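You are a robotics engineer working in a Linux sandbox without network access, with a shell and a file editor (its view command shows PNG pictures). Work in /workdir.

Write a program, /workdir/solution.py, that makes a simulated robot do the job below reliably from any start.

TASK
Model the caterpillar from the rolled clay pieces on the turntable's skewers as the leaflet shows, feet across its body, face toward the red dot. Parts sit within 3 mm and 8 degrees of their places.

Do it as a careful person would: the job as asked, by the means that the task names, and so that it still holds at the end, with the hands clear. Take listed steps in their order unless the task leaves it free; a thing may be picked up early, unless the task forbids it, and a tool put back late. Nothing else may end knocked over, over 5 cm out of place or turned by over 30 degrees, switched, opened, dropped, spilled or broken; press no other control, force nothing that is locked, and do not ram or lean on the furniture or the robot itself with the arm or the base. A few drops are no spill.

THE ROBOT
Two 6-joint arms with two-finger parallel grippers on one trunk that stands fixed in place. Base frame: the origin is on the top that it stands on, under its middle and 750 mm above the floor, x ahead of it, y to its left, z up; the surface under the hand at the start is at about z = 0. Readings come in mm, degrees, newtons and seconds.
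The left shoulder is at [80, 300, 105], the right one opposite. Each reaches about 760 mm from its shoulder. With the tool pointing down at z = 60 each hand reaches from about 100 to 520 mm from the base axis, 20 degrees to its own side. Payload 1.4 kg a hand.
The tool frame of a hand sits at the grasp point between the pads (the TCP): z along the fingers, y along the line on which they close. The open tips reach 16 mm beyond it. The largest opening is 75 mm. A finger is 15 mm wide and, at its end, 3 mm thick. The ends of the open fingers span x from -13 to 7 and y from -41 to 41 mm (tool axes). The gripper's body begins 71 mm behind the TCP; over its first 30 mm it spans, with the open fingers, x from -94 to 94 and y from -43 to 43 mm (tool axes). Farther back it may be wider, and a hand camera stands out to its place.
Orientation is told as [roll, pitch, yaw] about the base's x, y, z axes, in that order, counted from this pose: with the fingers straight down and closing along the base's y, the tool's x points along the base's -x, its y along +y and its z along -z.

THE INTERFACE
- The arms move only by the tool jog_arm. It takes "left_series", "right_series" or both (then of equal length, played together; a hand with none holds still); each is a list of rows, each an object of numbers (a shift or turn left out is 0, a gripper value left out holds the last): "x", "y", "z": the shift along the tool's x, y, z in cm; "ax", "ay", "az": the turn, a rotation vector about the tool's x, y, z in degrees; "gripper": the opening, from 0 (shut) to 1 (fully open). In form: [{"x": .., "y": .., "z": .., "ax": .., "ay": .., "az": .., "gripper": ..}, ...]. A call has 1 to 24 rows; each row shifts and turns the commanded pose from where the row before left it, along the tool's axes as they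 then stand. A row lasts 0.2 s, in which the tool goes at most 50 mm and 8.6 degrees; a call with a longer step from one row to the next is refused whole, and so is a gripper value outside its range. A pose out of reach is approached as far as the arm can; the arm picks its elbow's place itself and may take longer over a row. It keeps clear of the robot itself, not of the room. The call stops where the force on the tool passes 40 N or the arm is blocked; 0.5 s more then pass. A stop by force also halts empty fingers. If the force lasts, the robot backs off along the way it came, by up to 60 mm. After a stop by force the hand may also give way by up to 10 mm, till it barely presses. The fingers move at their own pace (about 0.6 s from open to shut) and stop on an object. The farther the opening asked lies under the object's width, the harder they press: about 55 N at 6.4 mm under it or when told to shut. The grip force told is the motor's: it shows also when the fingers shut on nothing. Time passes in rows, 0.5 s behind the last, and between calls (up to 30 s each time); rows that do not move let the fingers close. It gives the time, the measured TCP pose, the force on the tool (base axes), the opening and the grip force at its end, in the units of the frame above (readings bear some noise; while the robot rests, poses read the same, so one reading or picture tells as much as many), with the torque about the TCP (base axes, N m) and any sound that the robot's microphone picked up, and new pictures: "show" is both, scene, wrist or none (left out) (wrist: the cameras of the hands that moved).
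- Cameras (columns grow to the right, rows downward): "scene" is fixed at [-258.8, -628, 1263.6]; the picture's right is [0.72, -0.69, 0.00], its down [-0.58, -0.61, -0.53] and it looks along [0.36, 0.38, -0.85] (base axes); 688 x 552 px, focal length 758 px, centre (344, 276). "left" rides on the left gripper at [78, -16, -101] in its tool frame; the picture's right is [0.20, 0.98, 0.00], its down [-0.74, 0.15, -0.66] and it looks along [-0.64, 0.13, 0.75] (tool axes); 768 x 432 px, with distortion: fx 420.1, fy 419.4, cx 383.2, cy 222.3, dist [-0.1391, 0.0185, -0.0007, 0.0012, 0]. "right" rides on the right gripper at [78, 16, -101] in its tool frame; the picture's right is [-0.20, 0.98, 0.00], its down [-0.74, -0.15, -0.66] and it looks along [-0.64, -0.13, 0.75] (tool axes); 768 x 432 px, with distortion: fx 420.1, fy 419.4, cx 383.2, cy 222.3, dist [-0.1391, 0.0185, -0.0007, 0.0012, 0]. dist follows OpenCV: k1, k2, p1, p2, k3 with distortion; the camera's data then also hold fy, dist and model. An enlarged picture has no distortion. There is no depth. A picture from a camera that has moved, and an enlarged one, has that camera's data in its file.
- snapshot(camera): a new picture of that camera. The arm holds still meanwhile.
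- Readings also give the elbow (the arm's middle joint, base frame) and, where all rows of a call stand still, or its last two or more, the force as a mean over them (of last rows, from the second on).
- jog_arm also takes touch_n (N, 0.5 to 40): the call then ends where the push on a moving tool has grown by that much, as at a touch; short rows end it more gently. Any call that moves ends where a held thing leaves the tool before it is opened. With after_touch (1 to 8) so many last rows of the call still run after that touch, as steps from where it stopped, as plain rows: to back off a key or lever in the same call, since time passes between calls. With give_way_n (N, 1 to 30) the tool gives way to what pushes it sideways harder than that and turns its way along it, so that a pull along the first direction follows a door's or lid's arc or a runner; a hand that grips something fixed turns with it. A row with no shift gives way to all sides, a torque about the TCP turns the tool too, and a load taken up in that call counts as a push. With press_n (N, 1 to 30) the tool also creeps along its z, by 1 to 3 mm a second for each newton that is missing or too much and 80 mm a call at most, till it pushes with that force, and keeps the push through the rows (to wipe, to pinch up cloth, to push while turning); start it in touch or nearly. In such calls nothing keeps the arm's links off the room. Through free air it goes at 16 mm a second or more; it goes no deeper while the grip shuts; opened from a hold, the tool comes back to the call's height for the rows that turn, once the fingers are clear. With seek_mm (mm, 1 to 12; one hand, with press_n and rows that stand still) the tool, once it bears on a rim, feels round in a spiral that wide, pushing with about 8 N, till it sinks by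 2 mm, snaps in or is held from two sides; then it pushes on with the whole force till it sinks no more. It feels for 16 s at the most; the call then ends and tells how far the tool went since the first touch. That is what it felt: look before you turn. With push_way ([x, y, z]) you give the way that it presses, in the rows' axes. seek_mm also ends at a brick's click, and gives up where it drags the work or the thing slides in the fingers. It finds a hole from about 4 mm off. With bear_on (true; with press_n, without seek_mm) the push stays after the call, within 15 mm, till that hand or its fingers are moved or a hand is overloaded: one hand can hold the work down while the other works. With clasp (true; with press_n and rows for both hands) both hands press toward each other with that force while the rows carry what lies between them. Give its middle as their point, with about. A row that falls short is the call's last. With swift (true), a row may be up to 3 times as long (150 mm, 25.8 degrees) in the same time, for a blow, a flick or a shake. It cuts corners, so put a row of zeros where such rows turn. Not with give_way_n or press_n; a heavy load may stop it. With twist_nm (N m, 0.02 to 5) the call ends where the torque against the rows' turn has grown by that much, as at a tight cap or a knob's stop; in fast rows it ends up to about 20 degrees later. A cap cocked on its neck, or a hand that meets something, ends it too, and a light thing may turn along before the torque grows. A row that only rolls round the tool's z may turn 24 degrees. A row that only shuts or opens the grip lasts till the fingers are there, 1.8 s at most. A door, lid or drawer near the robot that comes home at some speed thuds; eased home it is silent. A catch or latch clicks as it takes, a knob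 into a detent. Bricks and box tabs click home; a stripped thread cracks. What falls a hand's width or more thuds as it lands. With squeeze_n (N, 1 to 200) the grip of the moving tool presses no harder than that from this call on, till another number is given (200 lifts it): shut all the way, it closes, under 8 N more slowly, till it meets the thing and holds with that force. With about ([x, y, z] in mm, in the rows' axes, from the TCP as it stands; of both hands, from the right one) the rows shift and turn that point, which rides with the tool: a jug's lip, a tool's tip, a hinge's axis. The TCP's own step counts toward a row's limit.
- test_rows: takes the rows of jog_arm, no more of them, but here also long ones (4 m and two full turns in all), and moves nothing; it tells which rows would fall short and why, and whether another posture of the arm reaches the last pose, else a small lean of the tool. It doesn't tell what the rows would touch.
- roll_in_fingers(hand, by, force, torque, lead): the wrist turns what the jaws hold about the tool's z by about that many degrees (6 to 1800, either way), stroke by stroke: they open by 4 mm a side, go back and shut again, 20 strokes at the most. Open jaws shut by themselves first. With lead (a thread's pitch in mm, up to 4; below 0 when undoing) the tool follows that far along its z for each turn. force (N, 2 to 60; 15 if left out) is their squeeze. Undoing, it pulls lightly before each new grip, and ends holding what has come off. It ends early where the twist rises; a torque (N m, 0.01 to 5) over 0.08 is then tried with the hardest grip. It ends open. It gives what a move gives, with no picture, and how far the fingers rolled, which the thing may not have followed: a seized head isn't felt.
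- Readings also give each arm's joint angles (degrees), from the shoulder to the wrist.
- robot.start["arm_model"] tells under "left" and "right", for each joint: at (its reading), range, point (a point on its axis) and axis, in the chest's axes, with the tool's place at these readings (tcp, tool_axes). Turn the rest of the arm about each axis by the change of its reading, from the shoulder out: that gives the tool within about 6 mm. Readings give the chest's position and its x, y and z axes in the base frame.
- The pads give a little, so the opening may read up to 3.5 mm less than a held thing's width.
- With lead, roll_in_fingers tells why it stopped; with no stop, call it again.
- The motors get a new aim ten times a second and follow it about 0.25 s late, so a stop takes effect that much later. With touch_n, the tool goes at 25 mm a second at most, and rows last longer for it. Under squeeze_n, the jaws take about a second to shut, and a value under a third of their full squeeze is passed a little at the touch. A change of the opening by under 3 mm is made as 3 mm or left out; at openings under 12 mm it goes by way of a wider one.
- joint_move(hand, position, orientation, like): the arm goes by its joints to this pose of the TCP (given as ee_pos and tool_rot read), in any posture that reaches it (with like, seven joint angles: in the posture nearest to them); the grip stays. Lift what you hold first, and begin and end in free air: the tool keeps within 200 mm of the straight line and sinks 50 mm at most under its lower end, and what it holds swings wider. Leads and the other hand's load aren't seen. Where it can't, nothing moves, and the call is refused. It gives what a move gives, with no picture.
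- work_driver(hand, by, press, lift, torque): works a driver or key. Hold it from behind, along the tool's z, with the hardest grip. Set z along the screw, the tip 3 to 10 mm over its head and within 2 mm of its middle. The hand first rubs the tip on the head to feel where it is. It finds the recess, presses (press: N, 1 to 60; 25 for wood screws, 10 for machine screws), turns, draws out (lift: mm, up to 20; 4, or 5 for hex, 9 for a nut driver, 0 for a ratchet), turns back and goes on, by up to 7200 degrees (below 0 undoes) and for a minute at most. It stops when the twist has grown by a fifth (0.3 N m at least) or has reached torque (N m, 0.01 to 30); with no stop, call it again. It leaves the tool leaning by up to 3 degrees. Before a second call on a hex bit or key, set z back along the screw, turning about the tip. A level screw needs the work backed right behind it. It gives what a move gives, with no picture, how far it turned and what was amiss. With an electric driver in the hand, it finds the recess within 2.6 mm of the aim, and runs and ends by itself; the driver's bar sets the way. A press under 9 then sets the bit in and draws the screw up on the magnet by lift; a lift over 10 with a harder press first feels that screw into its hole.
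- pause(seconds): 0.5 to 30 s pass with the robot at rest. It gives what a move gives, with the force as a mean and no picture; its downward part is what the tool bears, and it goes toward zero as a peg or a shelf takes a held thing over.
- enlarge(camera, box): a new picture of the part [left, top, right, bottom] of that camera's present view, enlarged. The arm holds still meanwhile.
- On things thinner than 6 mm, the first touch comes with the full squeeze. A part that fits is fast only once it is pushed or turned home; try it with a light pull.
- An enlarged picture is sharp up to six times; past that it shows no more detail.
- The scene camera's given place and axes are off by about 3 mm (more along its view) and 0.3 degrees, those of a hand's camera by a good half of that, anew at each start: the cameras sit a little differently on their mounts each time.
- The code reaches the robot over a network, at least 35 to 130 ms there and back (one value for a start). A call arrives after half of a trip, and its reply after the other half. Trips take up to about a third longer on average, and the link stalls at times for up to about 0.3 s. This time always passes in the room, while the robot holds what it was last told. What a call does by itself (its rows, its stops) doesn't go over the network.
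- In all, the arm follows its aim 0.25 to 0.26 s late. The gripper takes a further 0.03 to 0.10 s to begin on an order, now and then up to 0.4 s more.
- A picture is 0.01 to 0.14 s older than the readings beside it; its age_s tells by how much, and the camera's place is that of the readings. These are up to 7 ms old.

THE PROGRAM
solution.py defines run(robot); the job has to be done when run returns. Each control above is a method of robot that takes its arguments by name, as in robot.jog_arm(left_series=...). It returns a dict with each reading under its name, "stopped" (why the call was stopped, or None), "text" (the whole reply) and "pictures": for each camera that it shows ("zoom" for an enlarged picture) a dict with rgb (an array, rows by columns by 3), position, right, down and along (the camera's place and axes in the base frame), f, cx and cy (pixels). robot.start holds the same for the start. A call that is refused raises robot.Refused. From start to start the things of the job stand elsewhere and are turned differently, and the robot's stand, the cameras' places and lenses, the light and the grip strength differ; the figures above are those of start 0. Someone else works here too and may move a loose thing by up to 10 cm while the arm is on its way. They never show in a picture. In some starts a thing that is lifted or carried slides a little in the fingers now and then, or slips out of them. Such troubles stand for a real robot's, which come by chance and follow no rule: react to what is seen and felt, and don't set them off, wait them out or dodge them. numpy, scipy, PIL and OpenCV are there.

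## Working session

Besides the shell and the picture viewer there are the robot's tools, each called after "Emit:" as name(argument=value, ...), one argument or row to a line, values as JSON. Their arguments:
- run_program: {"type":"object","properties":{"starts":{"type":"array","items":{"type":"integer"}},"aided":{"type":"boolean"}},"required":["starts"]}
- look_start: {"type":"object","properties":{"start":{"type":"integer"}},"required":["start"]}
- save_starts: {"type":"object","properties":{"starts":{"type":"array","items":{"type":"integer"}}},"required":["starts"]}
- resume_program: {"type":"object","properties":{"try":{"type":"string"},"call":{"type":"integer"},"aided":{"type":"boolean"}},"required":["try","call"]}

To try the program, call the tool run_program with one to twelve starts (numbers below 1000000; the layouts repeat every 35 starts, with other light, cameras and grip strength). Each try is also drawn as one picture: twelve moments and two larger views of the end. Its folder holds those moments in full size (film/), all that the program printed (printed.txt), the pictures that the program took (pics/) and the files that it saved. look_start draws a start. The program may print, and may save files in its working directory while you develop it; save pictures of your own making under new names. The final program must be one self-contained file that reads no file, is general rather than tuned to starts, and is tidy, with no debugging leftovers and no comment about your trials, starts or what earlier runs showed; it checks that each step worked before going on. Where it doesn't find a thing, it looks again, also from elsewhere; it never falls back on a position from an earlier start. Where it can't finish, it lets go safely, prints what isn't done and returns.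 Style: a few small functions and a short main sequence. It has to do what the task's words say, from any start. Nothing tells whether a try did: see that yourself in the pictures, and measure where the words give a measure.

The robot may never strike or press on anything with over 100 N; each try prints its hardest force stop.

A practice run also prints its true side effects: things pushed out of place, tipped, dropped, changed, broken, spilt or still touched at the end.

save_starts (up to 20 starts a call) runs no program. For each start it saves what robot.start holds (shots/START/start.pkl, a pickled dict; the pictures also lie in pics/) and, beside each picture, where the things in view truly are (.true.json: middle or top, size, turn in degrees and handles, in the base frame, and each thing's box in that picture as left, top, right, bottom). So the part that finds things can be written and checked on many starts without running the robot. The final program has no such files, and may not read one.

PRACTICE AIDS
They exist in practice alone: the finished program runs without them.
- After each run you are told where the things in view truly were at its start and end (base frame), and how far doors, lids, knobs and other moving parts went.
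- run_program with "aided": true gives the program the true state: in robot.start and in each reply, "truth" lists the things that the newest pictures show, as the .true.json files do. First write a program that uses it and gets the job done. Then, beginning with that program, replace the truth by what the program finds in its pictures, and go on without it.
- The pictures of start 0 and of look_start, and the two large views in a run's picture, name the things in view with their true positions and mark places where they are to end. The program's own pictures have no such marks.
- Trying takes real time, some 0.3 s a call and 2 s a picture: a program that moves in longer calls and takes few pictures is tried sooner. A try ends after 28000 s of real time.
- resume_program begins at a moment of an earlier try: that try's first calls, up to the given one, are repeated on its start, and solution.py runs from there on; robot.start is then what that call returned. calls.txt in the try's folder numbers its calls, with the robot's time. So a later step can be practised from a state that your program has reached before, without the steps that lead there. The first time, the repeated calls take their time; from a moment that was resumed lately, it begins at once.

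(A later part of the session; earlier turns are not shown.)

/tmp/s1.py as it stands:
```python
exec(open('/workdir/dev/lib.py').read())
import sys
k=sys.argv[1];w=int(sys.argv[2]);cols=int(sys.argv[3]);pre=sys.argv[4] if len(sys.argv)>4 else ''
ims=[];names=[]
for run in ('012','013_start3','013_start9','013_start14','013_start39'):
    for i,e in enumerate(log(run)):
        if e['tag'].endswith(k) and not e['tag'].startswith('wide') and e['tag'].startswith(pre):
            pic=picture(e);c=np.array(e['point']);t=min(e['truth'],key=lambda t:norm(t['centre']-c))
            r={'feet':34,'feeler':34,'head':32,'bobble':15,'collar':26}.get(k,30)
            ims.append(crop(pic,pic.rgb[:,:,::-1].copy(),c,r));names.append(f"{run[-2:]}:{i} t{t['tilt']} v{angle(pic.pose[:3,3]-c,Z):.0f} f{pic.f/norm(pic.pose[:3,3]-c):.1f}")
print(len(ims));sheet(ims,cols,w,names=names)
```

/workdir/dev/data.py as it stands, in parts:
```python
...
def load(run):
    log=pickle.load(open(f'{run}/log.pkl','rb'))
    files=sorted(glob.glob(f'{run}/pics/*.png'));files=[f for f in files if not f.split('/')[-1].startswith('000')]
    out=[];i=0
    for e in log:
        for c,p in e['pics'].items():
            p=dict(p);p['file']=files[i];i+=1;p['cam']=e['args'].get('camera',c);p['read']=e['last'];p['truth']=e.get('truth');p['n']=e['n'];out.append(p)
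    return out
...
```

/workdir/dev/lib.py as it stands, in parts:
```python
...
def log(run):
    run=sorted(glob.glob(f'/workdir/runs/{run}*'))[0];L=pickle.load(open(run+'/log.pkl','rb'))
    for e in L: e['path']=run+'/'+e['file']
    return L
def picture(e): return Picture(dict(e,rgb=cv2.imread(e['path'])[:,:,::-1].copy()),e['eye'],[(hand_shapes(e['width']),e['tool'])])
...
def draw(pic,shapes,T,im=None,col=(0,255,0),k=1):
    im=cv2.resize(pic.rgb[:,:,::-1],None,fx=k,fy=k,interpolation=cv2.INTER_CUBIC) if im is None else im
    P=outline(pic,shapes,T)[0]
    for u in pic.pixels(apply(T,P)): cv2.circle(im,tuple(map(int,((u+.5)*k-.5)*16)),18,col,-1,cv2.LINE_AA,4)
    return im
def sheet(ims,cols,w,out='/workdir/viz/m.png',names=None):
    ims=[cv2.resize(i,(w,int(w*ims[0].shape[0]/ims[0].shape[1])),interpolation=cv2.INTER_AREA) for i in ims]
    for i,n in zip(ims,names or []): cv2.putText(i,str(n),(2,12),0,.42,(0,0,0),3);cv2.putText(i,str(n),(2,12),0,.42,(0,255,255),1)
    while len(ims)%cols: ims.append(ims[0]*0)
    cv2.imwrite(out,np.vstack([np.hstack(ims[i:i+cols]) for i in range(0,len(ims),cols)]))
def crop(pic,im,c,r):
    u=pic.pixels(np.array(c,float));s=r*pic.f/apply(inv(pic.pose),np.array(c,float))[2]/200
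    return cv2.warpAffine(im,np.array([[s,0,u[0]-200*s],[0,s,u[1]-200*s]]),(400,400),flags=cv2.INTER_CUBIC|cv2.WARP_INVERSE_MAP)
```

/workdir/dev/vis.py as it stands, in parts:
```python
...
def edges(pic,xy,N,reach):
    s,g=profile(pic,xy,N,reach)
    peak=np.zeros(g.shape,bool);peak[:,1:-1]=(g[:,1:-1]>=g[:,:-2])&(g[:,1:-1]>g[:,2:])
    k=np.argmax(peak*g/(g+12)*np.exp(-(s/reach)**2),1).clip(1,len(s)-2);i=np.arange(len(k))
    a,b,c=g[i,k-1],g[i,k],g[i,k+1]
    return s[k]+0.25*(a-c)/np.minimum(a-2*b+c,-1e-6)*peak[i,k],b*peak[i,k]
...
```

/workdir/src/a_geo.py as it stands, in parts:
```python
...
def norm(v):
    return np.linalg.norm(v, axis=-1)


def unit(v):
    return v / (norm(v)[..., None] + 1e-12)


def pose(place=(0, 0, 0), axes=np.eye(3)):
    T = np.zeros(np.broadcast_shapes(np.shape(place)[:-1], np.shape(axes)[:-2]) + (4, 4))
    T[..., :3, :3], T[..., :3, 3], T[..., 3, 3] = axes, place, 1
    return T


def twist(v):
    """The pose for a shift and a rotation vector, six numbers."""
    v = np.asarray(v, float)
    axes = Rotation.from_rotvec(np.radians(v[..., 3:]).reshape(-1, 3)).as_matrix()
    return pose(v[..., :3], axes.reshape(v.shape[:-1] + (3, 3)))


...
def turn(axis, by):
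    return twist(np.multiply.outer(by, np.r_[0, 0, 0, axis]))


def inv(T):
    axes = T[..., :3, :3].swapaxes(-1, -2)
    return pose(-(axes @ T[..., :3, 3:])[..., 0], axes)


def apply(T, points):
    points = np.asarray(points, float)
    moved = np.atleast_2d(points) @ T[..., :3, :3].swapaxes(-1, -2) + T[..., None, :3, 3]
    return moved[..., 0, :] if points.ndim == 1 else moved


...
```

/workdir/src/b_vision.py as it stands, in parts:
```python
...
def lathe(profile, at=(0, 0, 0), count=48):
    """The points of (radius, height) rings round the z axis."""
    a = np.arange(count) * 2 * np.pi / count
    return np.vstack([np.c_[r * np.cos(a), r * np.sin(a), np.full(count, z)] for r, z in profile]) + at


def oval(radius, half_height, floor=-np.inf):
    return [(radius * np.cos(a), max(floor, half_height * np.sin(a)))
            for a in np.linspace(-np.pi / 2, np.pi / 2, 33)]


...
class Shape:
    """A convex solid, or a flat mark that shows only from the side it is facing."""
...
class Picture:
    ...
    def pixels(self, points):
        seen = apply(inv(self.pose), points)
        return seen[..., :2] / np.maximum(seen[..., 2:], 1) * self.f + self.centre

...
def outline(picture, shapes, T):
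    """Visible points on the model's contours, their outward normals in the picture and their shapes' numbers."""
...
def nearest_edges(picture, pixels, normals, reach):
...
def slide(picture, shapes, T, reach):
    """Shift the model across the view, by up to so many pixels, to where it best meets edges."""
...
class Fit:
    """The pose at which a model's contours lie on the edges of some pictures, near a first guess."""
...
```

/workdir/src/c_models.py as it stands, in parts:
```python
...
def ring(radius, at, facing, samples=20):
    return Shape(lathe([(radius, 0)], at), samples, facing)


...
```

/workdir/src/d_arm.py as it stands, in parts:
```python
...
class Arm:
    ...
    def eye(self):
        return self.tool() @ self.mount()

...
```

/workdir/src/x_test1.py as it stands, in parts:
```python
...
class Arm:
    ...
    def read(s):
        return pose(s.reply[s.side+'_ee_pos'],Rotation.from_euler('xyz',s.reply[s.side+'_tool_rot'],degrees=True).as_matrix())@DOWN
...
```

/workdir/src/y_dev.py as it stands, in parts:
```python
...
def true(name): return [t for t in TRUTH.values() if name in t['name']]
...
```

View /workdir/viz/m.png

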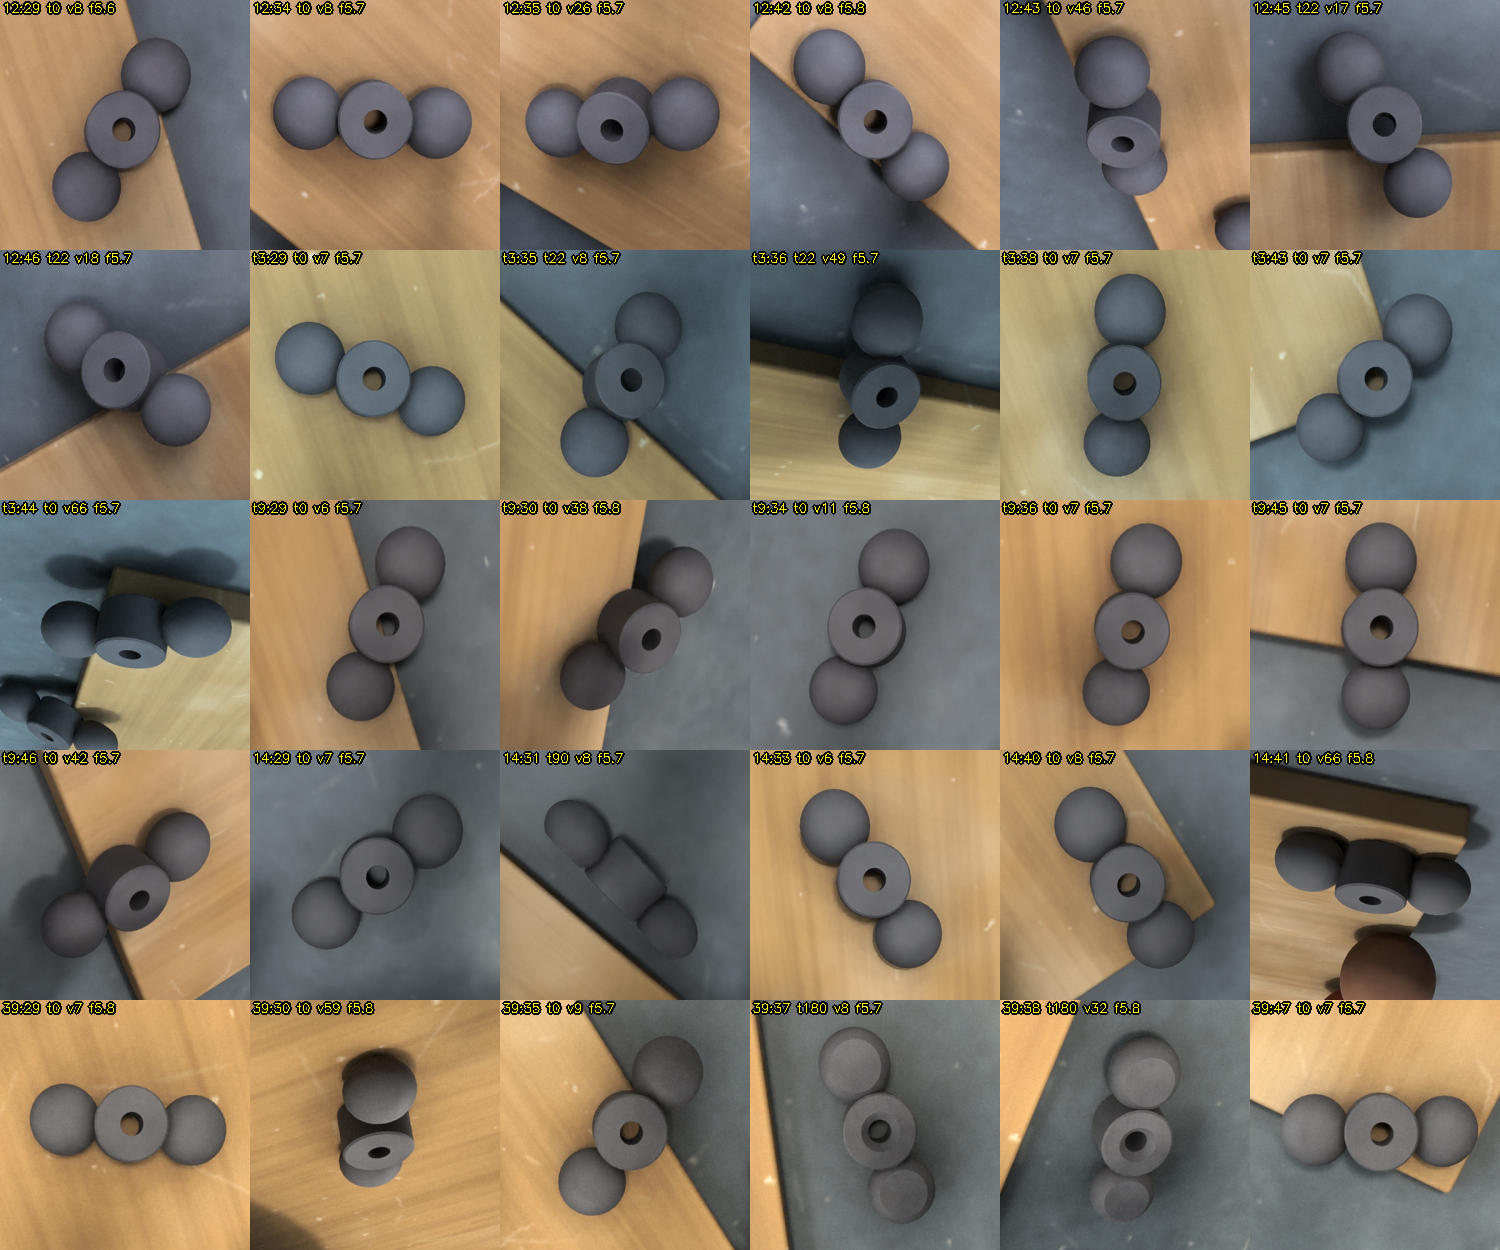

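```bash
cd /workdir; python3 /tmp/s1.py head 375 4; cp viz/m.png viz/m2.png;  python3 /tmp/s1.py bobble 215 7
```

```text
9
25
```

View /workdir/viz/m2.png

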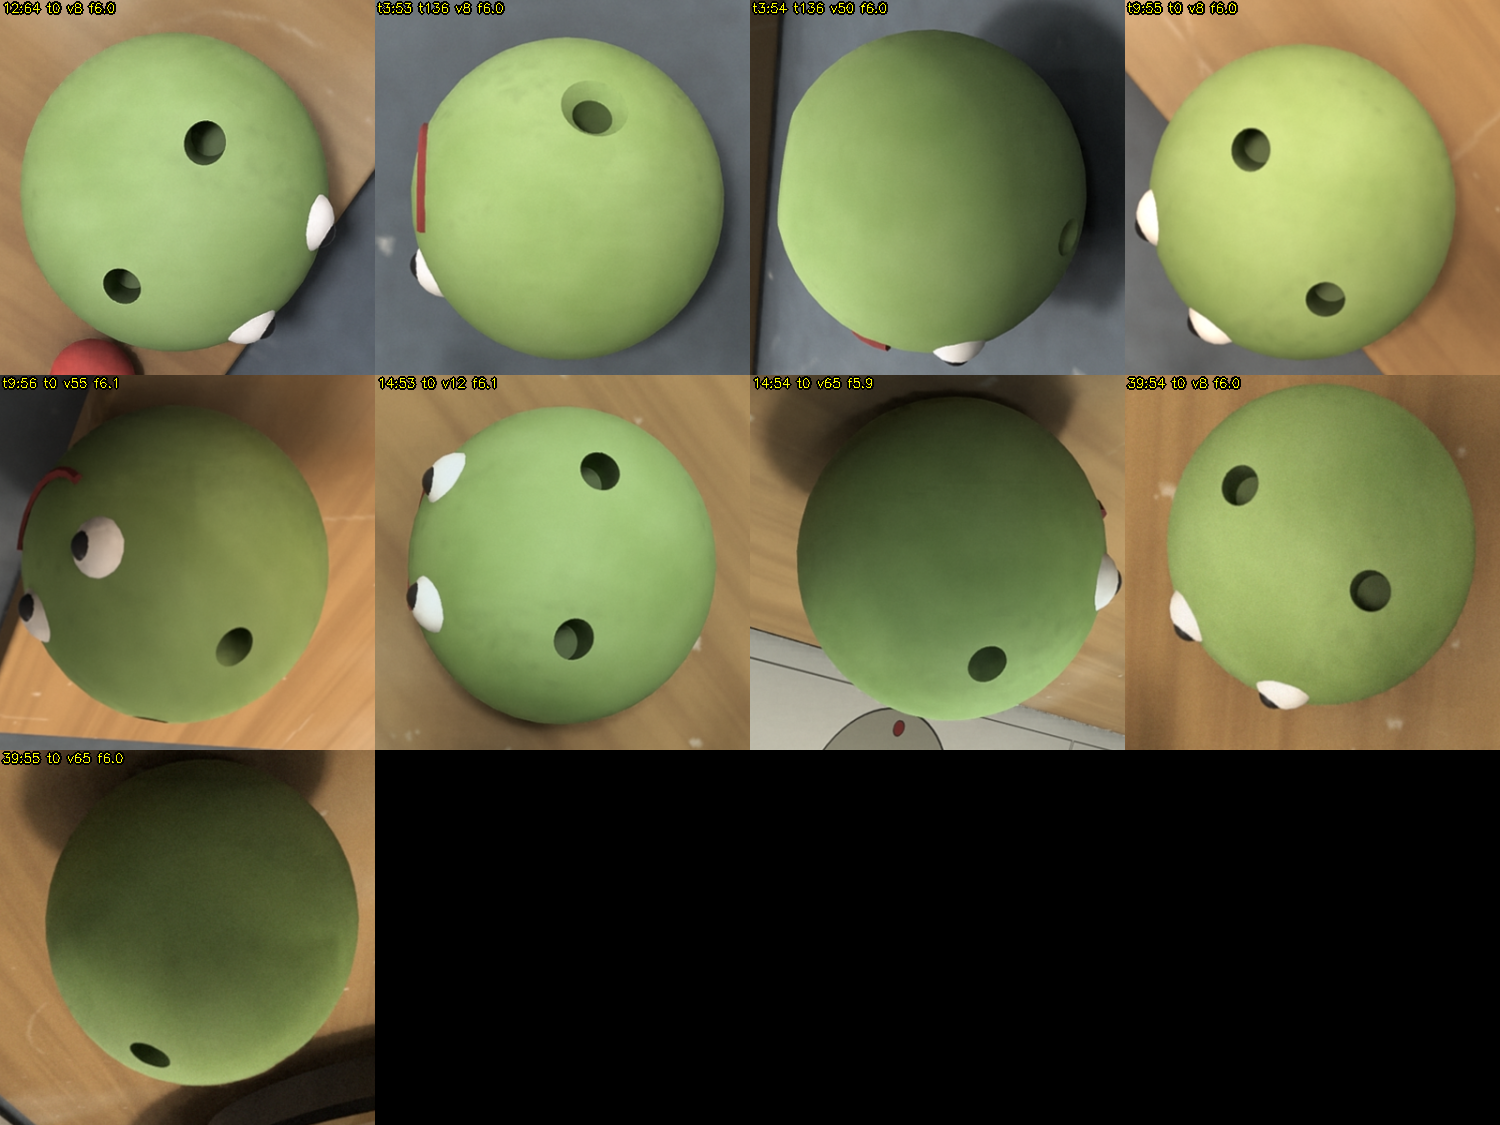

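View /workdir/viz/m.png

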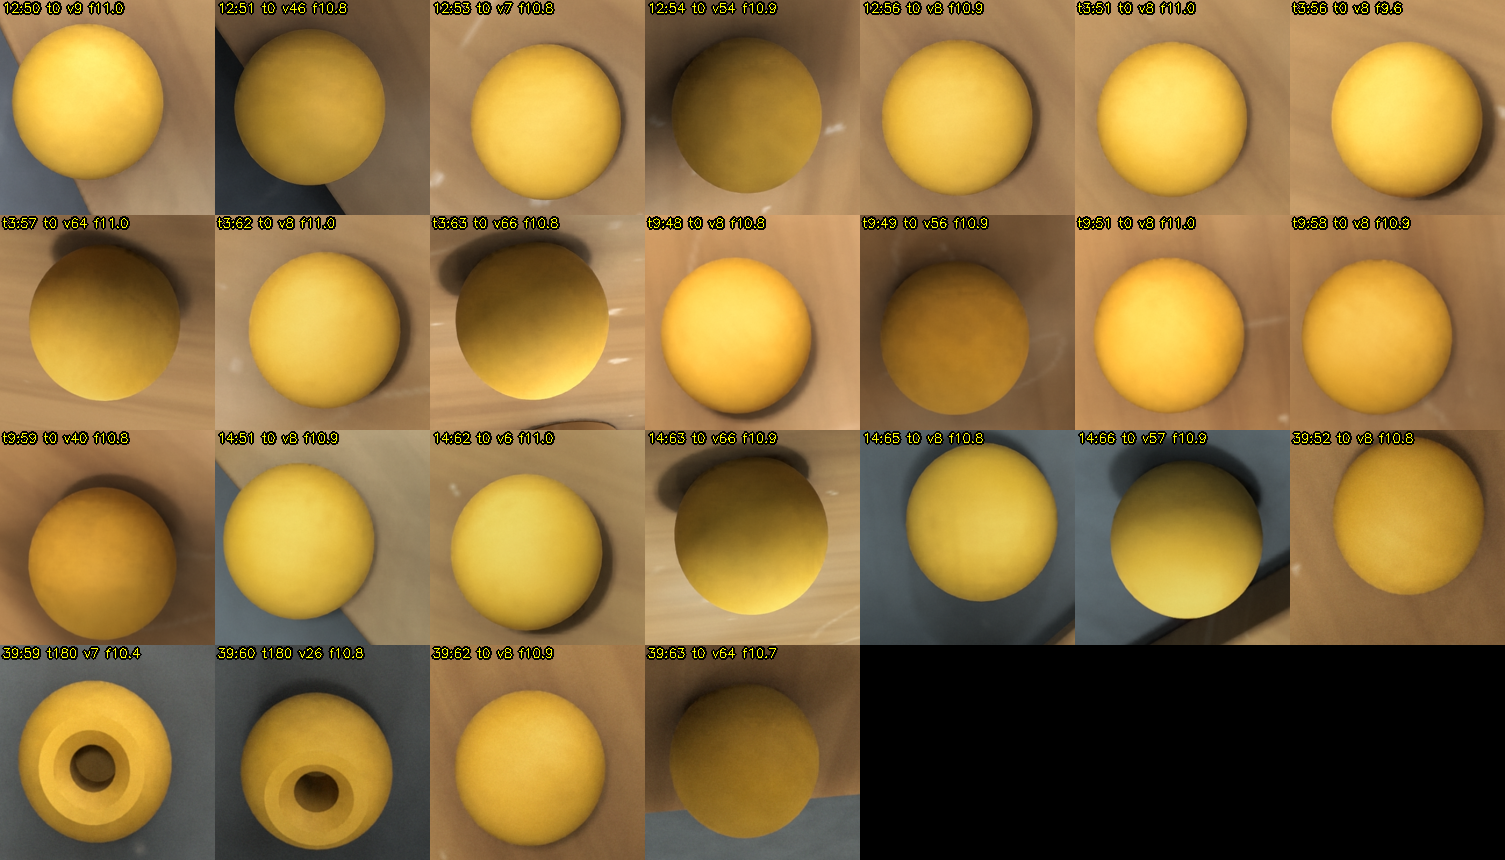

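```bash
cd /workdir; python3 /tmp/s1.py collar 250 6; cp viz/m.png viz/a.png;  python3 /tmp/s1.py feeler 250 6; cp viz/m.png viz/b.png; python3 -c "
import cv2,numpy as np
cv2.imwrite('viz/m2.png',np.vstack([cv2.imread('viz/a.png'),cv2.imread('viz/b.png')]))"
for k in grey red cream brown; do python3 /tmp/s1.py $k 190 8; cp viz/m.png viz/$k.png; done;  python3 -c "
import cv2,numpy as np
cv2.imwrite('viz/m.png',np.vstack([cv2.imread(f'viz/{k}.png') for k in ('grey','red','cream','brown')]))"
```

```text
10
17
8
7
7
6
```

View /workdir/viz/m2.png

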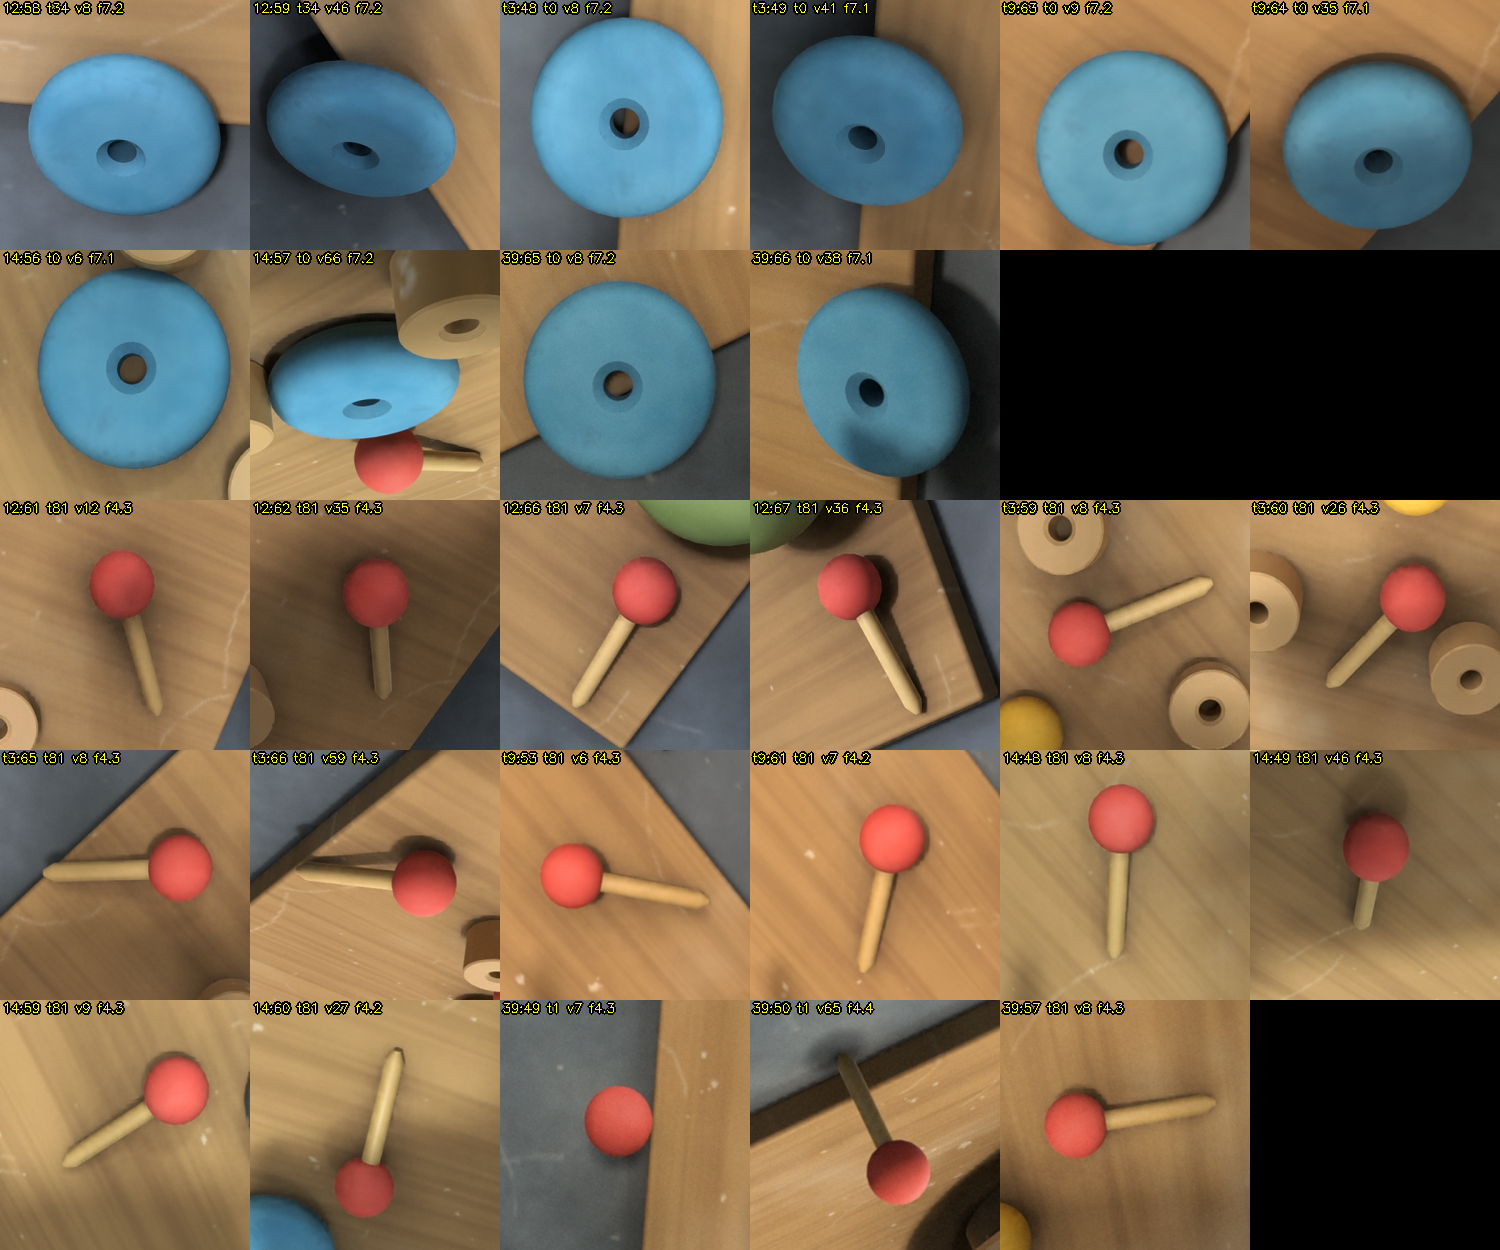

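View /workdir/viz/m.png

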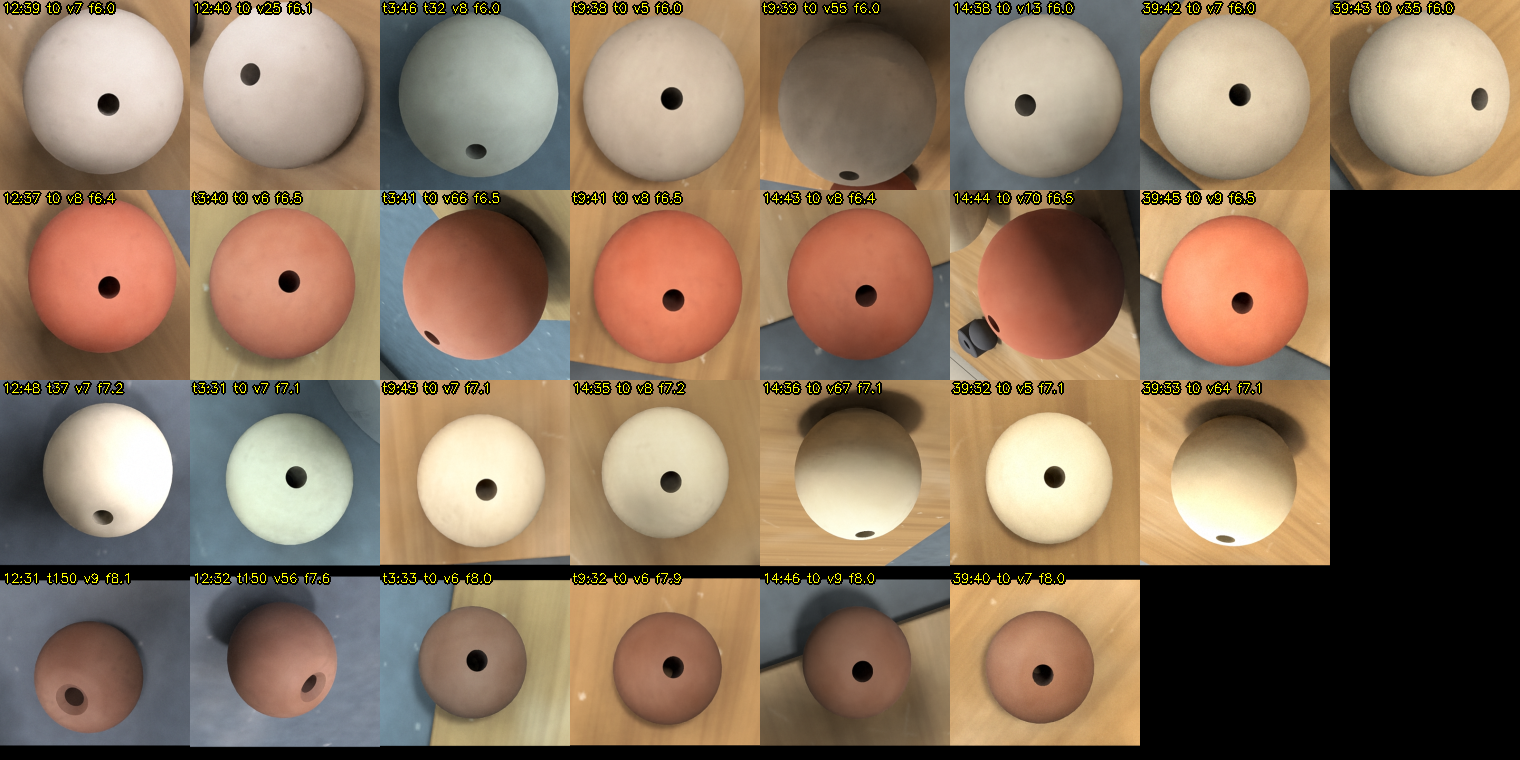

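```bash
cd /workdir; cat > /tmp/s2.py <<'E'
exec(open('/workdir/dev/lib.py').read())
ims=[]
for n in range(35):
    s=pickle.load(open(f'shots/{n}/start.pkl','rb'));p=s['pictures']['scene']
    T={}
    for f in glob.glob(f'shots/{n}/pics/*.true.json'):
        for t in json.load(open(f))['things']:
            if 'clay' not in t['name'] or 'leaf' in t['name']: T[t['name'][-9:]]=(*map(int,t['centre'][:2]),int(t['yaw']))
    print(n,np.round(p['position']).astype(int),int(p['f']),T,np.round(s['left_ee_pos']).astype(int),np.round(s['right_ee_pos']).astype(int))
    ims.append(p['rgb'][:,:,::-1].copy())
sheet(ims,7,270,names=range(35))
E
python3 /tmp/s2.py
```

```text
0 [-259 -628 1264] 758 {'turntable': (376, -156, -90)} [397 297 117] [ 202 -523  122]
1 [-281 -720 1254] 758 {'turntable': (365, -152, -91)} [396 297 117] [ 396 -297  122]
2 [ -1 635 831] 583 {'turntable': (326, -106, -90), 'are board': (306, -106, -90)} [396 296 117] [ 398 -297  122]
3 [  66 -187 1181] 646 {'turntable': (376, -256, -90)} [397 297 119] [ 397 -296  124]
4 [-439  628 1053] 758 {'turntable': (372, -39, -90), 'are board': (352, -39, -90)} [396 296 117] [ 396 -296  122]
5 [-510 -833  903] 758 {'turntable': (376, -56, -90)} [397 297 119] [ 397 -297  124]
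6 [-232  810  991] 758 {'turntable': (376, -56, -90)} [397 297 117] [ 397 -297  122]
7 [-438  683  958] 758 {'turntable': (376, -56, -90)} [397 296 117] [ 397 -297  122]
8 [-548 -787  854] 758 {'turntable': (368, -64, -89), 'are board': (348, -64, -89)} [398 296 124] [ 398 -297  128]
9 [-292 -669  375] 611 {'turntable': (347, -51, 163)} [397 297 108] [ 398 -297  122]
10 [ -218 -1142   729] 758 {'turntable': (376, -106, -90), 'are board': (356, -106, -90), 'r leaflet': (620, -120, -90)} [396 297 118] [ 396 -297  123]
11 [-410 1199 1280] 758 {'turntable': (376, -56, -90), 'are board': (356, -56, -90)} [397 297 117] [ 397 -297  122]
12 [-267 -712  481] 596 {'turntable': (367, 58, -89)} [394 296 119] [ 393 -297  124]
13 [-84 604 808] 560 {'turntable': (376, -56, -90), 'are board': (356, -56, -90)} [397 297 118] [ 397 -297  122]
14 [-248 -854  709] 754 {'turntable': (376, -256, -90)} [397 296 119] [ 396 -296  124]
15 [-403 -844  921] 758 {'turntable': (376, -156, -90), 'are board': (356, -156, -90)} [397 296 117] [ 397 -296  122]
16 [-233 -727 1219] 758 {'turntable': (376, -106, -90), 'are board': (356, -106, -90)} [397 297 118] [ 224 -509  122]
17 [-306 -640 1103] 758 {'turntable': (376, 44, -90), 'are board': (356, 44, -90)} [394 297 117] [ 396 -297  122]
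18 [ -456 -1094   615] 758 {'turntable': (369, -117, -89)} [396 297 117] [ 397 -297  122]
19 [ -21   56 1109] 656 {'turntable': (371, -15, -90), 'are board': (351, -15, -90)} [397 296 124] [ 393 -297  125]
20 [ -342 -1311  1239] 758 {'turntable': (376, -156, -90)} [398 296 112] [ 397 -296  122]
21 [-990 1292 1466] 758 {'turntable': (376, -56, -90), 'are board': (356, -56, -90), 'r leaflet': (620, -70, -90)} [397 297 117] [ 398 -297  122]
22 [-202 -615 1124] 738 {'turntable': (376, 44, -90), 'are board': (356, 44, -90)} [396 297 118] [ 398 -297  123]
23 [-170  520  833] 644 {'turntable': (376, -56, -90), 'are board': (356, -56, -90)} [397 297 120] [ 396 -297  124]
24 [-288 -857  653] 695 {'turntable': (376, -256, -90), 'are board': (356, -256, -90)} [396 297 118] [ 399 -297  123]
25 [ 47 512 885] 604 {'turntable': (375, -41, -90), 'are board': (355, -41, -90)} [396 297 117] [ 397 -296  122]
26 [-118  591  765] 630 {'turntable': (376, -156, -90), 'are board': (356, -156, -90)} [397 296 117] [ 397 -296  122]
27 [-522 -833  924] 758 {'turntable': (376, -56, -90)} [396 296 117] [ 396 -296  122]
28 [-71 895 997] 758 {'turntable': (376, -56, -90)} [397 296 117] [ 397 -297  122]
29 [-312  707 1224] 758 {'turntable': (376, 44, -90)} [396 297 117] [ 397 -297  122]
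30 [-241 -986 1036] 758 {'turntable': (376, -156, -90), 'are board': (356, -156, -90)} [393 297 119] [ 398 -296  122]
31 [-423 -636 1158] 758 {'turntable': (302, -7, 162), 'r leaflet': (570, -20, -90)} [397 297 117] [ 397 -297  122]
32 [-752 1088 1016] 758 {'turntable': (376, -56, -90), 'are board': (356, -56, -90)} [397 296 117] [ 398 -296  122]
33 [-494 -826  863] 758 {'turntable': (370, -56, -91)} [397 297 117] [ 397 -296  122]
34 [-73 363 968] 731 {'turntable': (376, -256, -90)} [397 297 128] [ 159 -537  122]
```

View /workdir/viz/m.png

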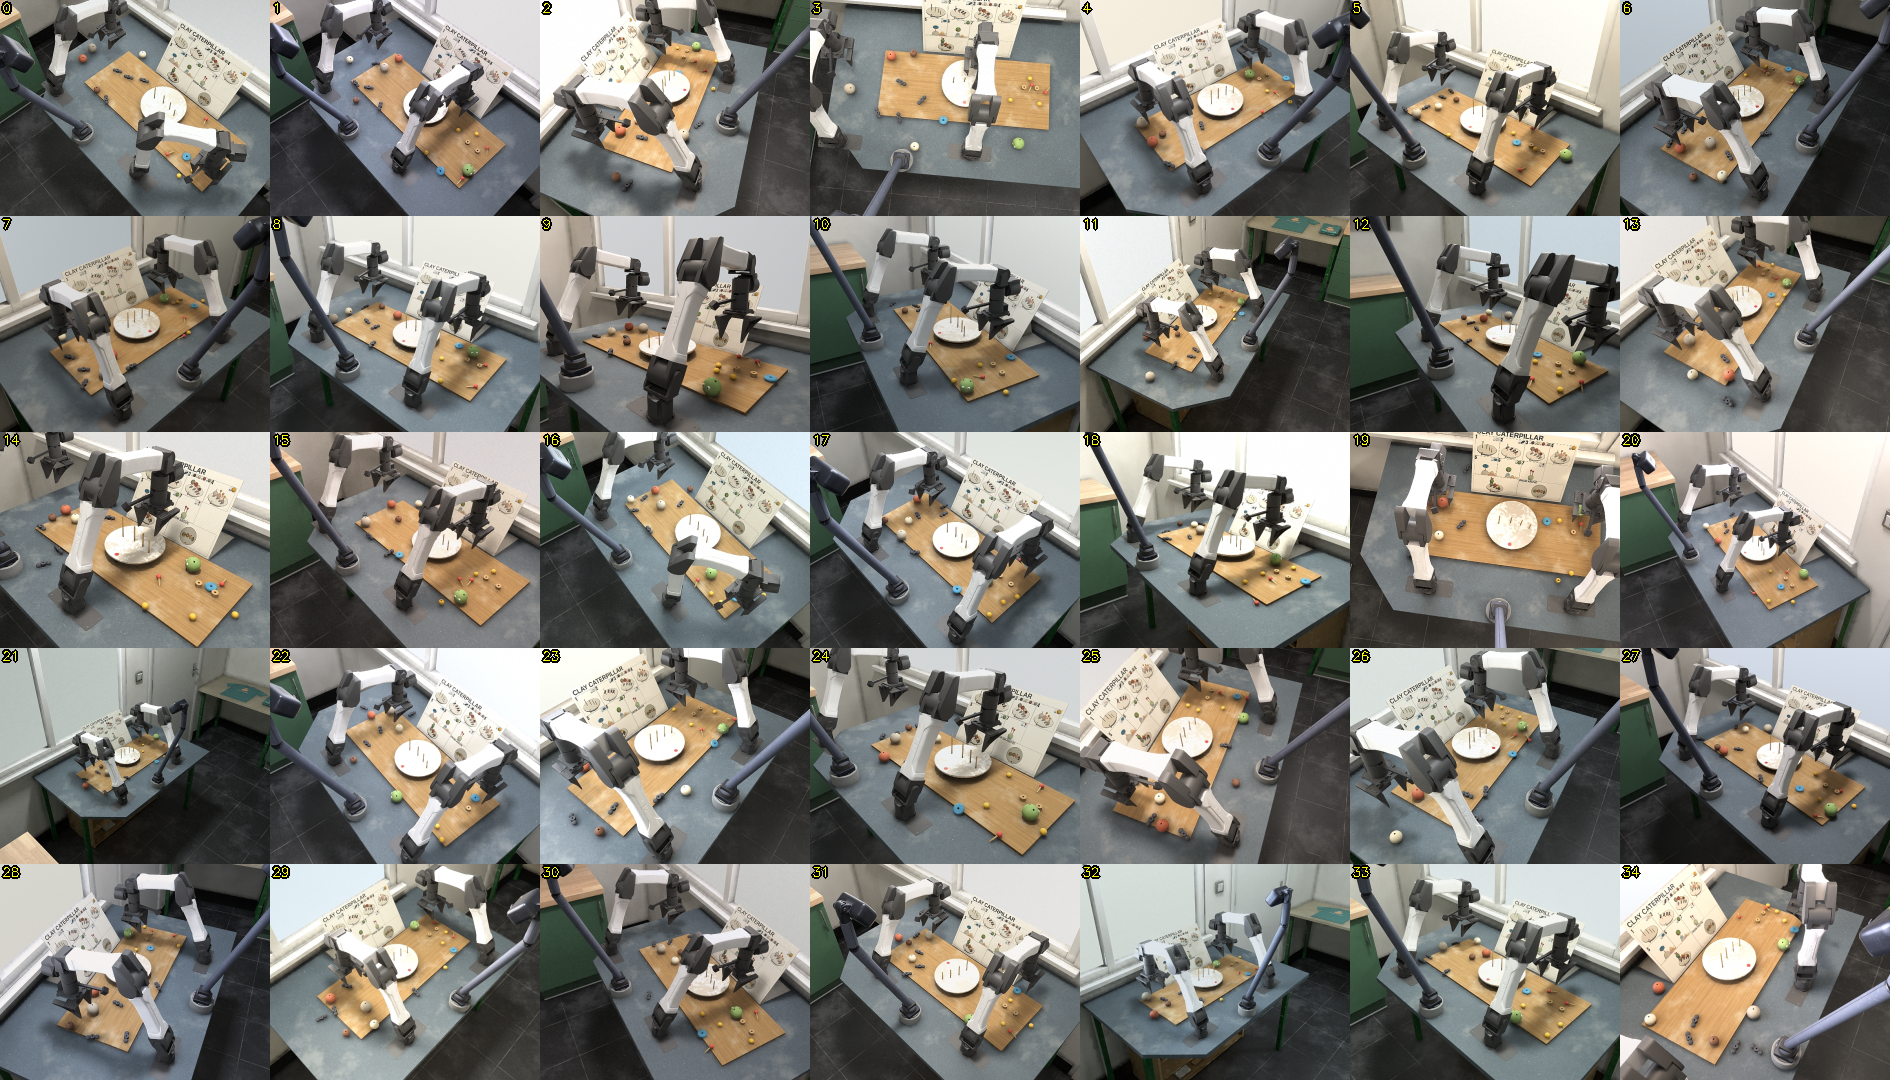

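```bash
cd /workdir; cat > dev/shapefit.py <<'E'
exec(open('/workdir/dev/lib.py').read())
from scipy.optimize import least_squares
RUNS=('012','013_start3','013_start9','013_start14','013_start39')
def views(k):
    for run in RUNS:
        for i,e in enumerate(log(run)):
            if e['tag'].endswith(k) and not e['tag'].startswith('wide'):
                c=np.array(e['point']);t=min(e['truth'],key=lambda t:norm(t['centre']-c))
                yield f'{run[-2:]}:{i}',picture(e),t
def hull_dist(pic,shape,T,edges):
    px=pic.pixels(apply(T,shape.points));eq=ConvexHull(px).equations
    return (edges@eq[:,:2].T+eq[:,2]).max(1)
def refine(make,p0,items,rounds=3,spread=[3,3,3,20,20,20]):
    names=list(p0);p=np.array([p0[n] for n in names],float);start=p.copy()
    for r in range(rounds):
        shapes=make(**dict(zip(names,p)));A=np.diag(1/np.full(len(p),3.)**2);b=-A@(p-start);tot=[]
        alts=[make(**dict(zip(names,p+np.eye(len(p))[j]*.02))) for j in range(len(p))]
        for it in items:
            pic,T,c=it['pic'],it['T'],it['c']
            P,N,num=outline(pic,shapes,T);k=pic.f/norm(pic.pose[:3,3]-T[:3,3])
            E,s=nearest_edges(pic,pic.pixels(apply(T,P)),N,max(3,int(k*(1.2 if r<2 else .7))))
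            def res(sh,T): return np.concatenate([hull_dist(pic,sh[i],T,E[num==i]) for i in np.unique(num)])/k
            r0=res(shapes,T);w=s/(s+6)/(1+(r0/(.4 if r<2 else .2))**2)**2/.3**2
            Jp=np.transpose([(res(a,T)-r0)/.02 for a in alts]);Jt=np.transpose([(res(shapes,T@twist(np.eye(6)[j]*.02))-r0)/.02 for j in range(6)])
            ray=T[:3,:3].T@unit(T[:3,3]-pic.pose[:3,3]);d=(T[:3,3]-c)@unit(T[:3,3]-pic.pose[:3,3]);g=np.r_[ray,0,0,0]
            H=Jt.T@(Jt*w[:,None])+np.diag(1/np.square(spread))+np.outer(g,g)/1.5**2;gt=-Jt.T@(w*r0)-g*d/1.5**2;C=Jp.T@(Jt*w[:,None])
            Hi=np.linalg.inv(H);A+=Jp.T@(Jp*w[:,None])-C@Hi@C.T;b+=-Jp.T@(w*r0)-C@Hi@gt;it['lin']=Hi,gt,C;tot+=list(abs(r0[s>3]));it['d']=d
        dp=np.linalg.solve(A,b);p+=dp
        for it in items: Hi,gt,C=it['lin'];it['T']=it['T']@twist(Hi@(gt-C.T@dp))
    print({n:round(v,2) for n,v in zip(names,p)},'sd',np.sqrt(np.diag(np.linalg.inv(A))),'res',np.percentile(tot,[50,80,90]),'depth',np.std([it['d'] for it in items]).round(2))
    return dict(zip(names,p))
def start(pic,shapes,guesses,spread=[4,25]):
    k=pic.f/norm(pic.pose[:3,3]-guesses[0][:3,3])
    fits=[Fit([pic],shapes,slide(pic,shapes,g,int(6*k)),spread) for g in guesses]
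    return max(fits,key=lambda f:f.hits.sum())
def show(items,shapes,r,cols=6,w=250):
    sheet([crop(it['pic'],draw(it['pic'],shapes,it['T']),it['T'][:3,3],r) for it in items],cols,w,names=[it['name'] for it in items])
def egg(radii,at=(0,0,0),floor=-99,count=48): return lathe(oval(1,radii[2],floor-at[2]),count=count)*[radii[0],radii[1],1]+at
E
cat > /tmp/f1.py <<'E'
exec(open('/workdir/dev/shapefit.py').read())
def make(hub,tx,ty,tz,y,z,dr,hole,fun,deep):
    return [Shape(lathe([(hub-.4,6.5),(hub,6.1),(hub,-6.1),(hub-.4,-6.5)]),50),Shape(egg((tx+dr,ty+dr,tz),(0,y,z),-6.5)),Shape(egg((tx-dr,ty-dr,tz),(0,-y,z),-6.5)),ring(hole,(0,0,6.5),Z),ring(fun,(0,0,-6.5),-Z),ring(hole,(0,0,-6.5+deep),-Z)]
p=dict(hub=10,tx=9,ty=9,tz=7,y=17.5,z=-1.5,dr=.15,hole=2.9,fun=5,deep=2)
items=[]
for name,pic,t in views('feet'):
    c=np.array(t['centre'],float)
    if t['tilt'] in(0,180): G=[pose(c)@turn(Z,t['yaw']+a)@turn(Y,t['tilt']) for a in (0,180)]
    else: G=[pose(c)@turn(Z,a)@turn(ax,s*t['tilt']) for a in range(0,360,20) for s in (1,-1) for ax in [X if t['tilt']<80 else Y]]
    f=start(pic,make(**p),G);items.append(dict(name=name+f' {f.quality:.2f}',pic=pic,T=f.pose,c=c))
p=refine(make,p,items,5);show(items,make(**p),32)
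E
time python3 /tmp/f1.py
```

```text
{'hub': np.float64(9.85), 'tx': np.float64(9.36), 'ty': np.float64(9.4), 'tz': np.float64(7.58), 'y': np.float64(17.59), 'z': np.float64(-1.15), 'dr': np.float64(0.11), 'hole': np.float64(3.06), 'fun': np.float64(5.1), 'deep': np.float64(2.0)} sd [0.02 0.03 0.03 0.08 0.03 0.06 0.02 0.02 0.08 3.  ] res [0.05 0.16 0.29] depth 0.75
real	0m7.815s
user	0m12.874s
sys	0m0.172s
```

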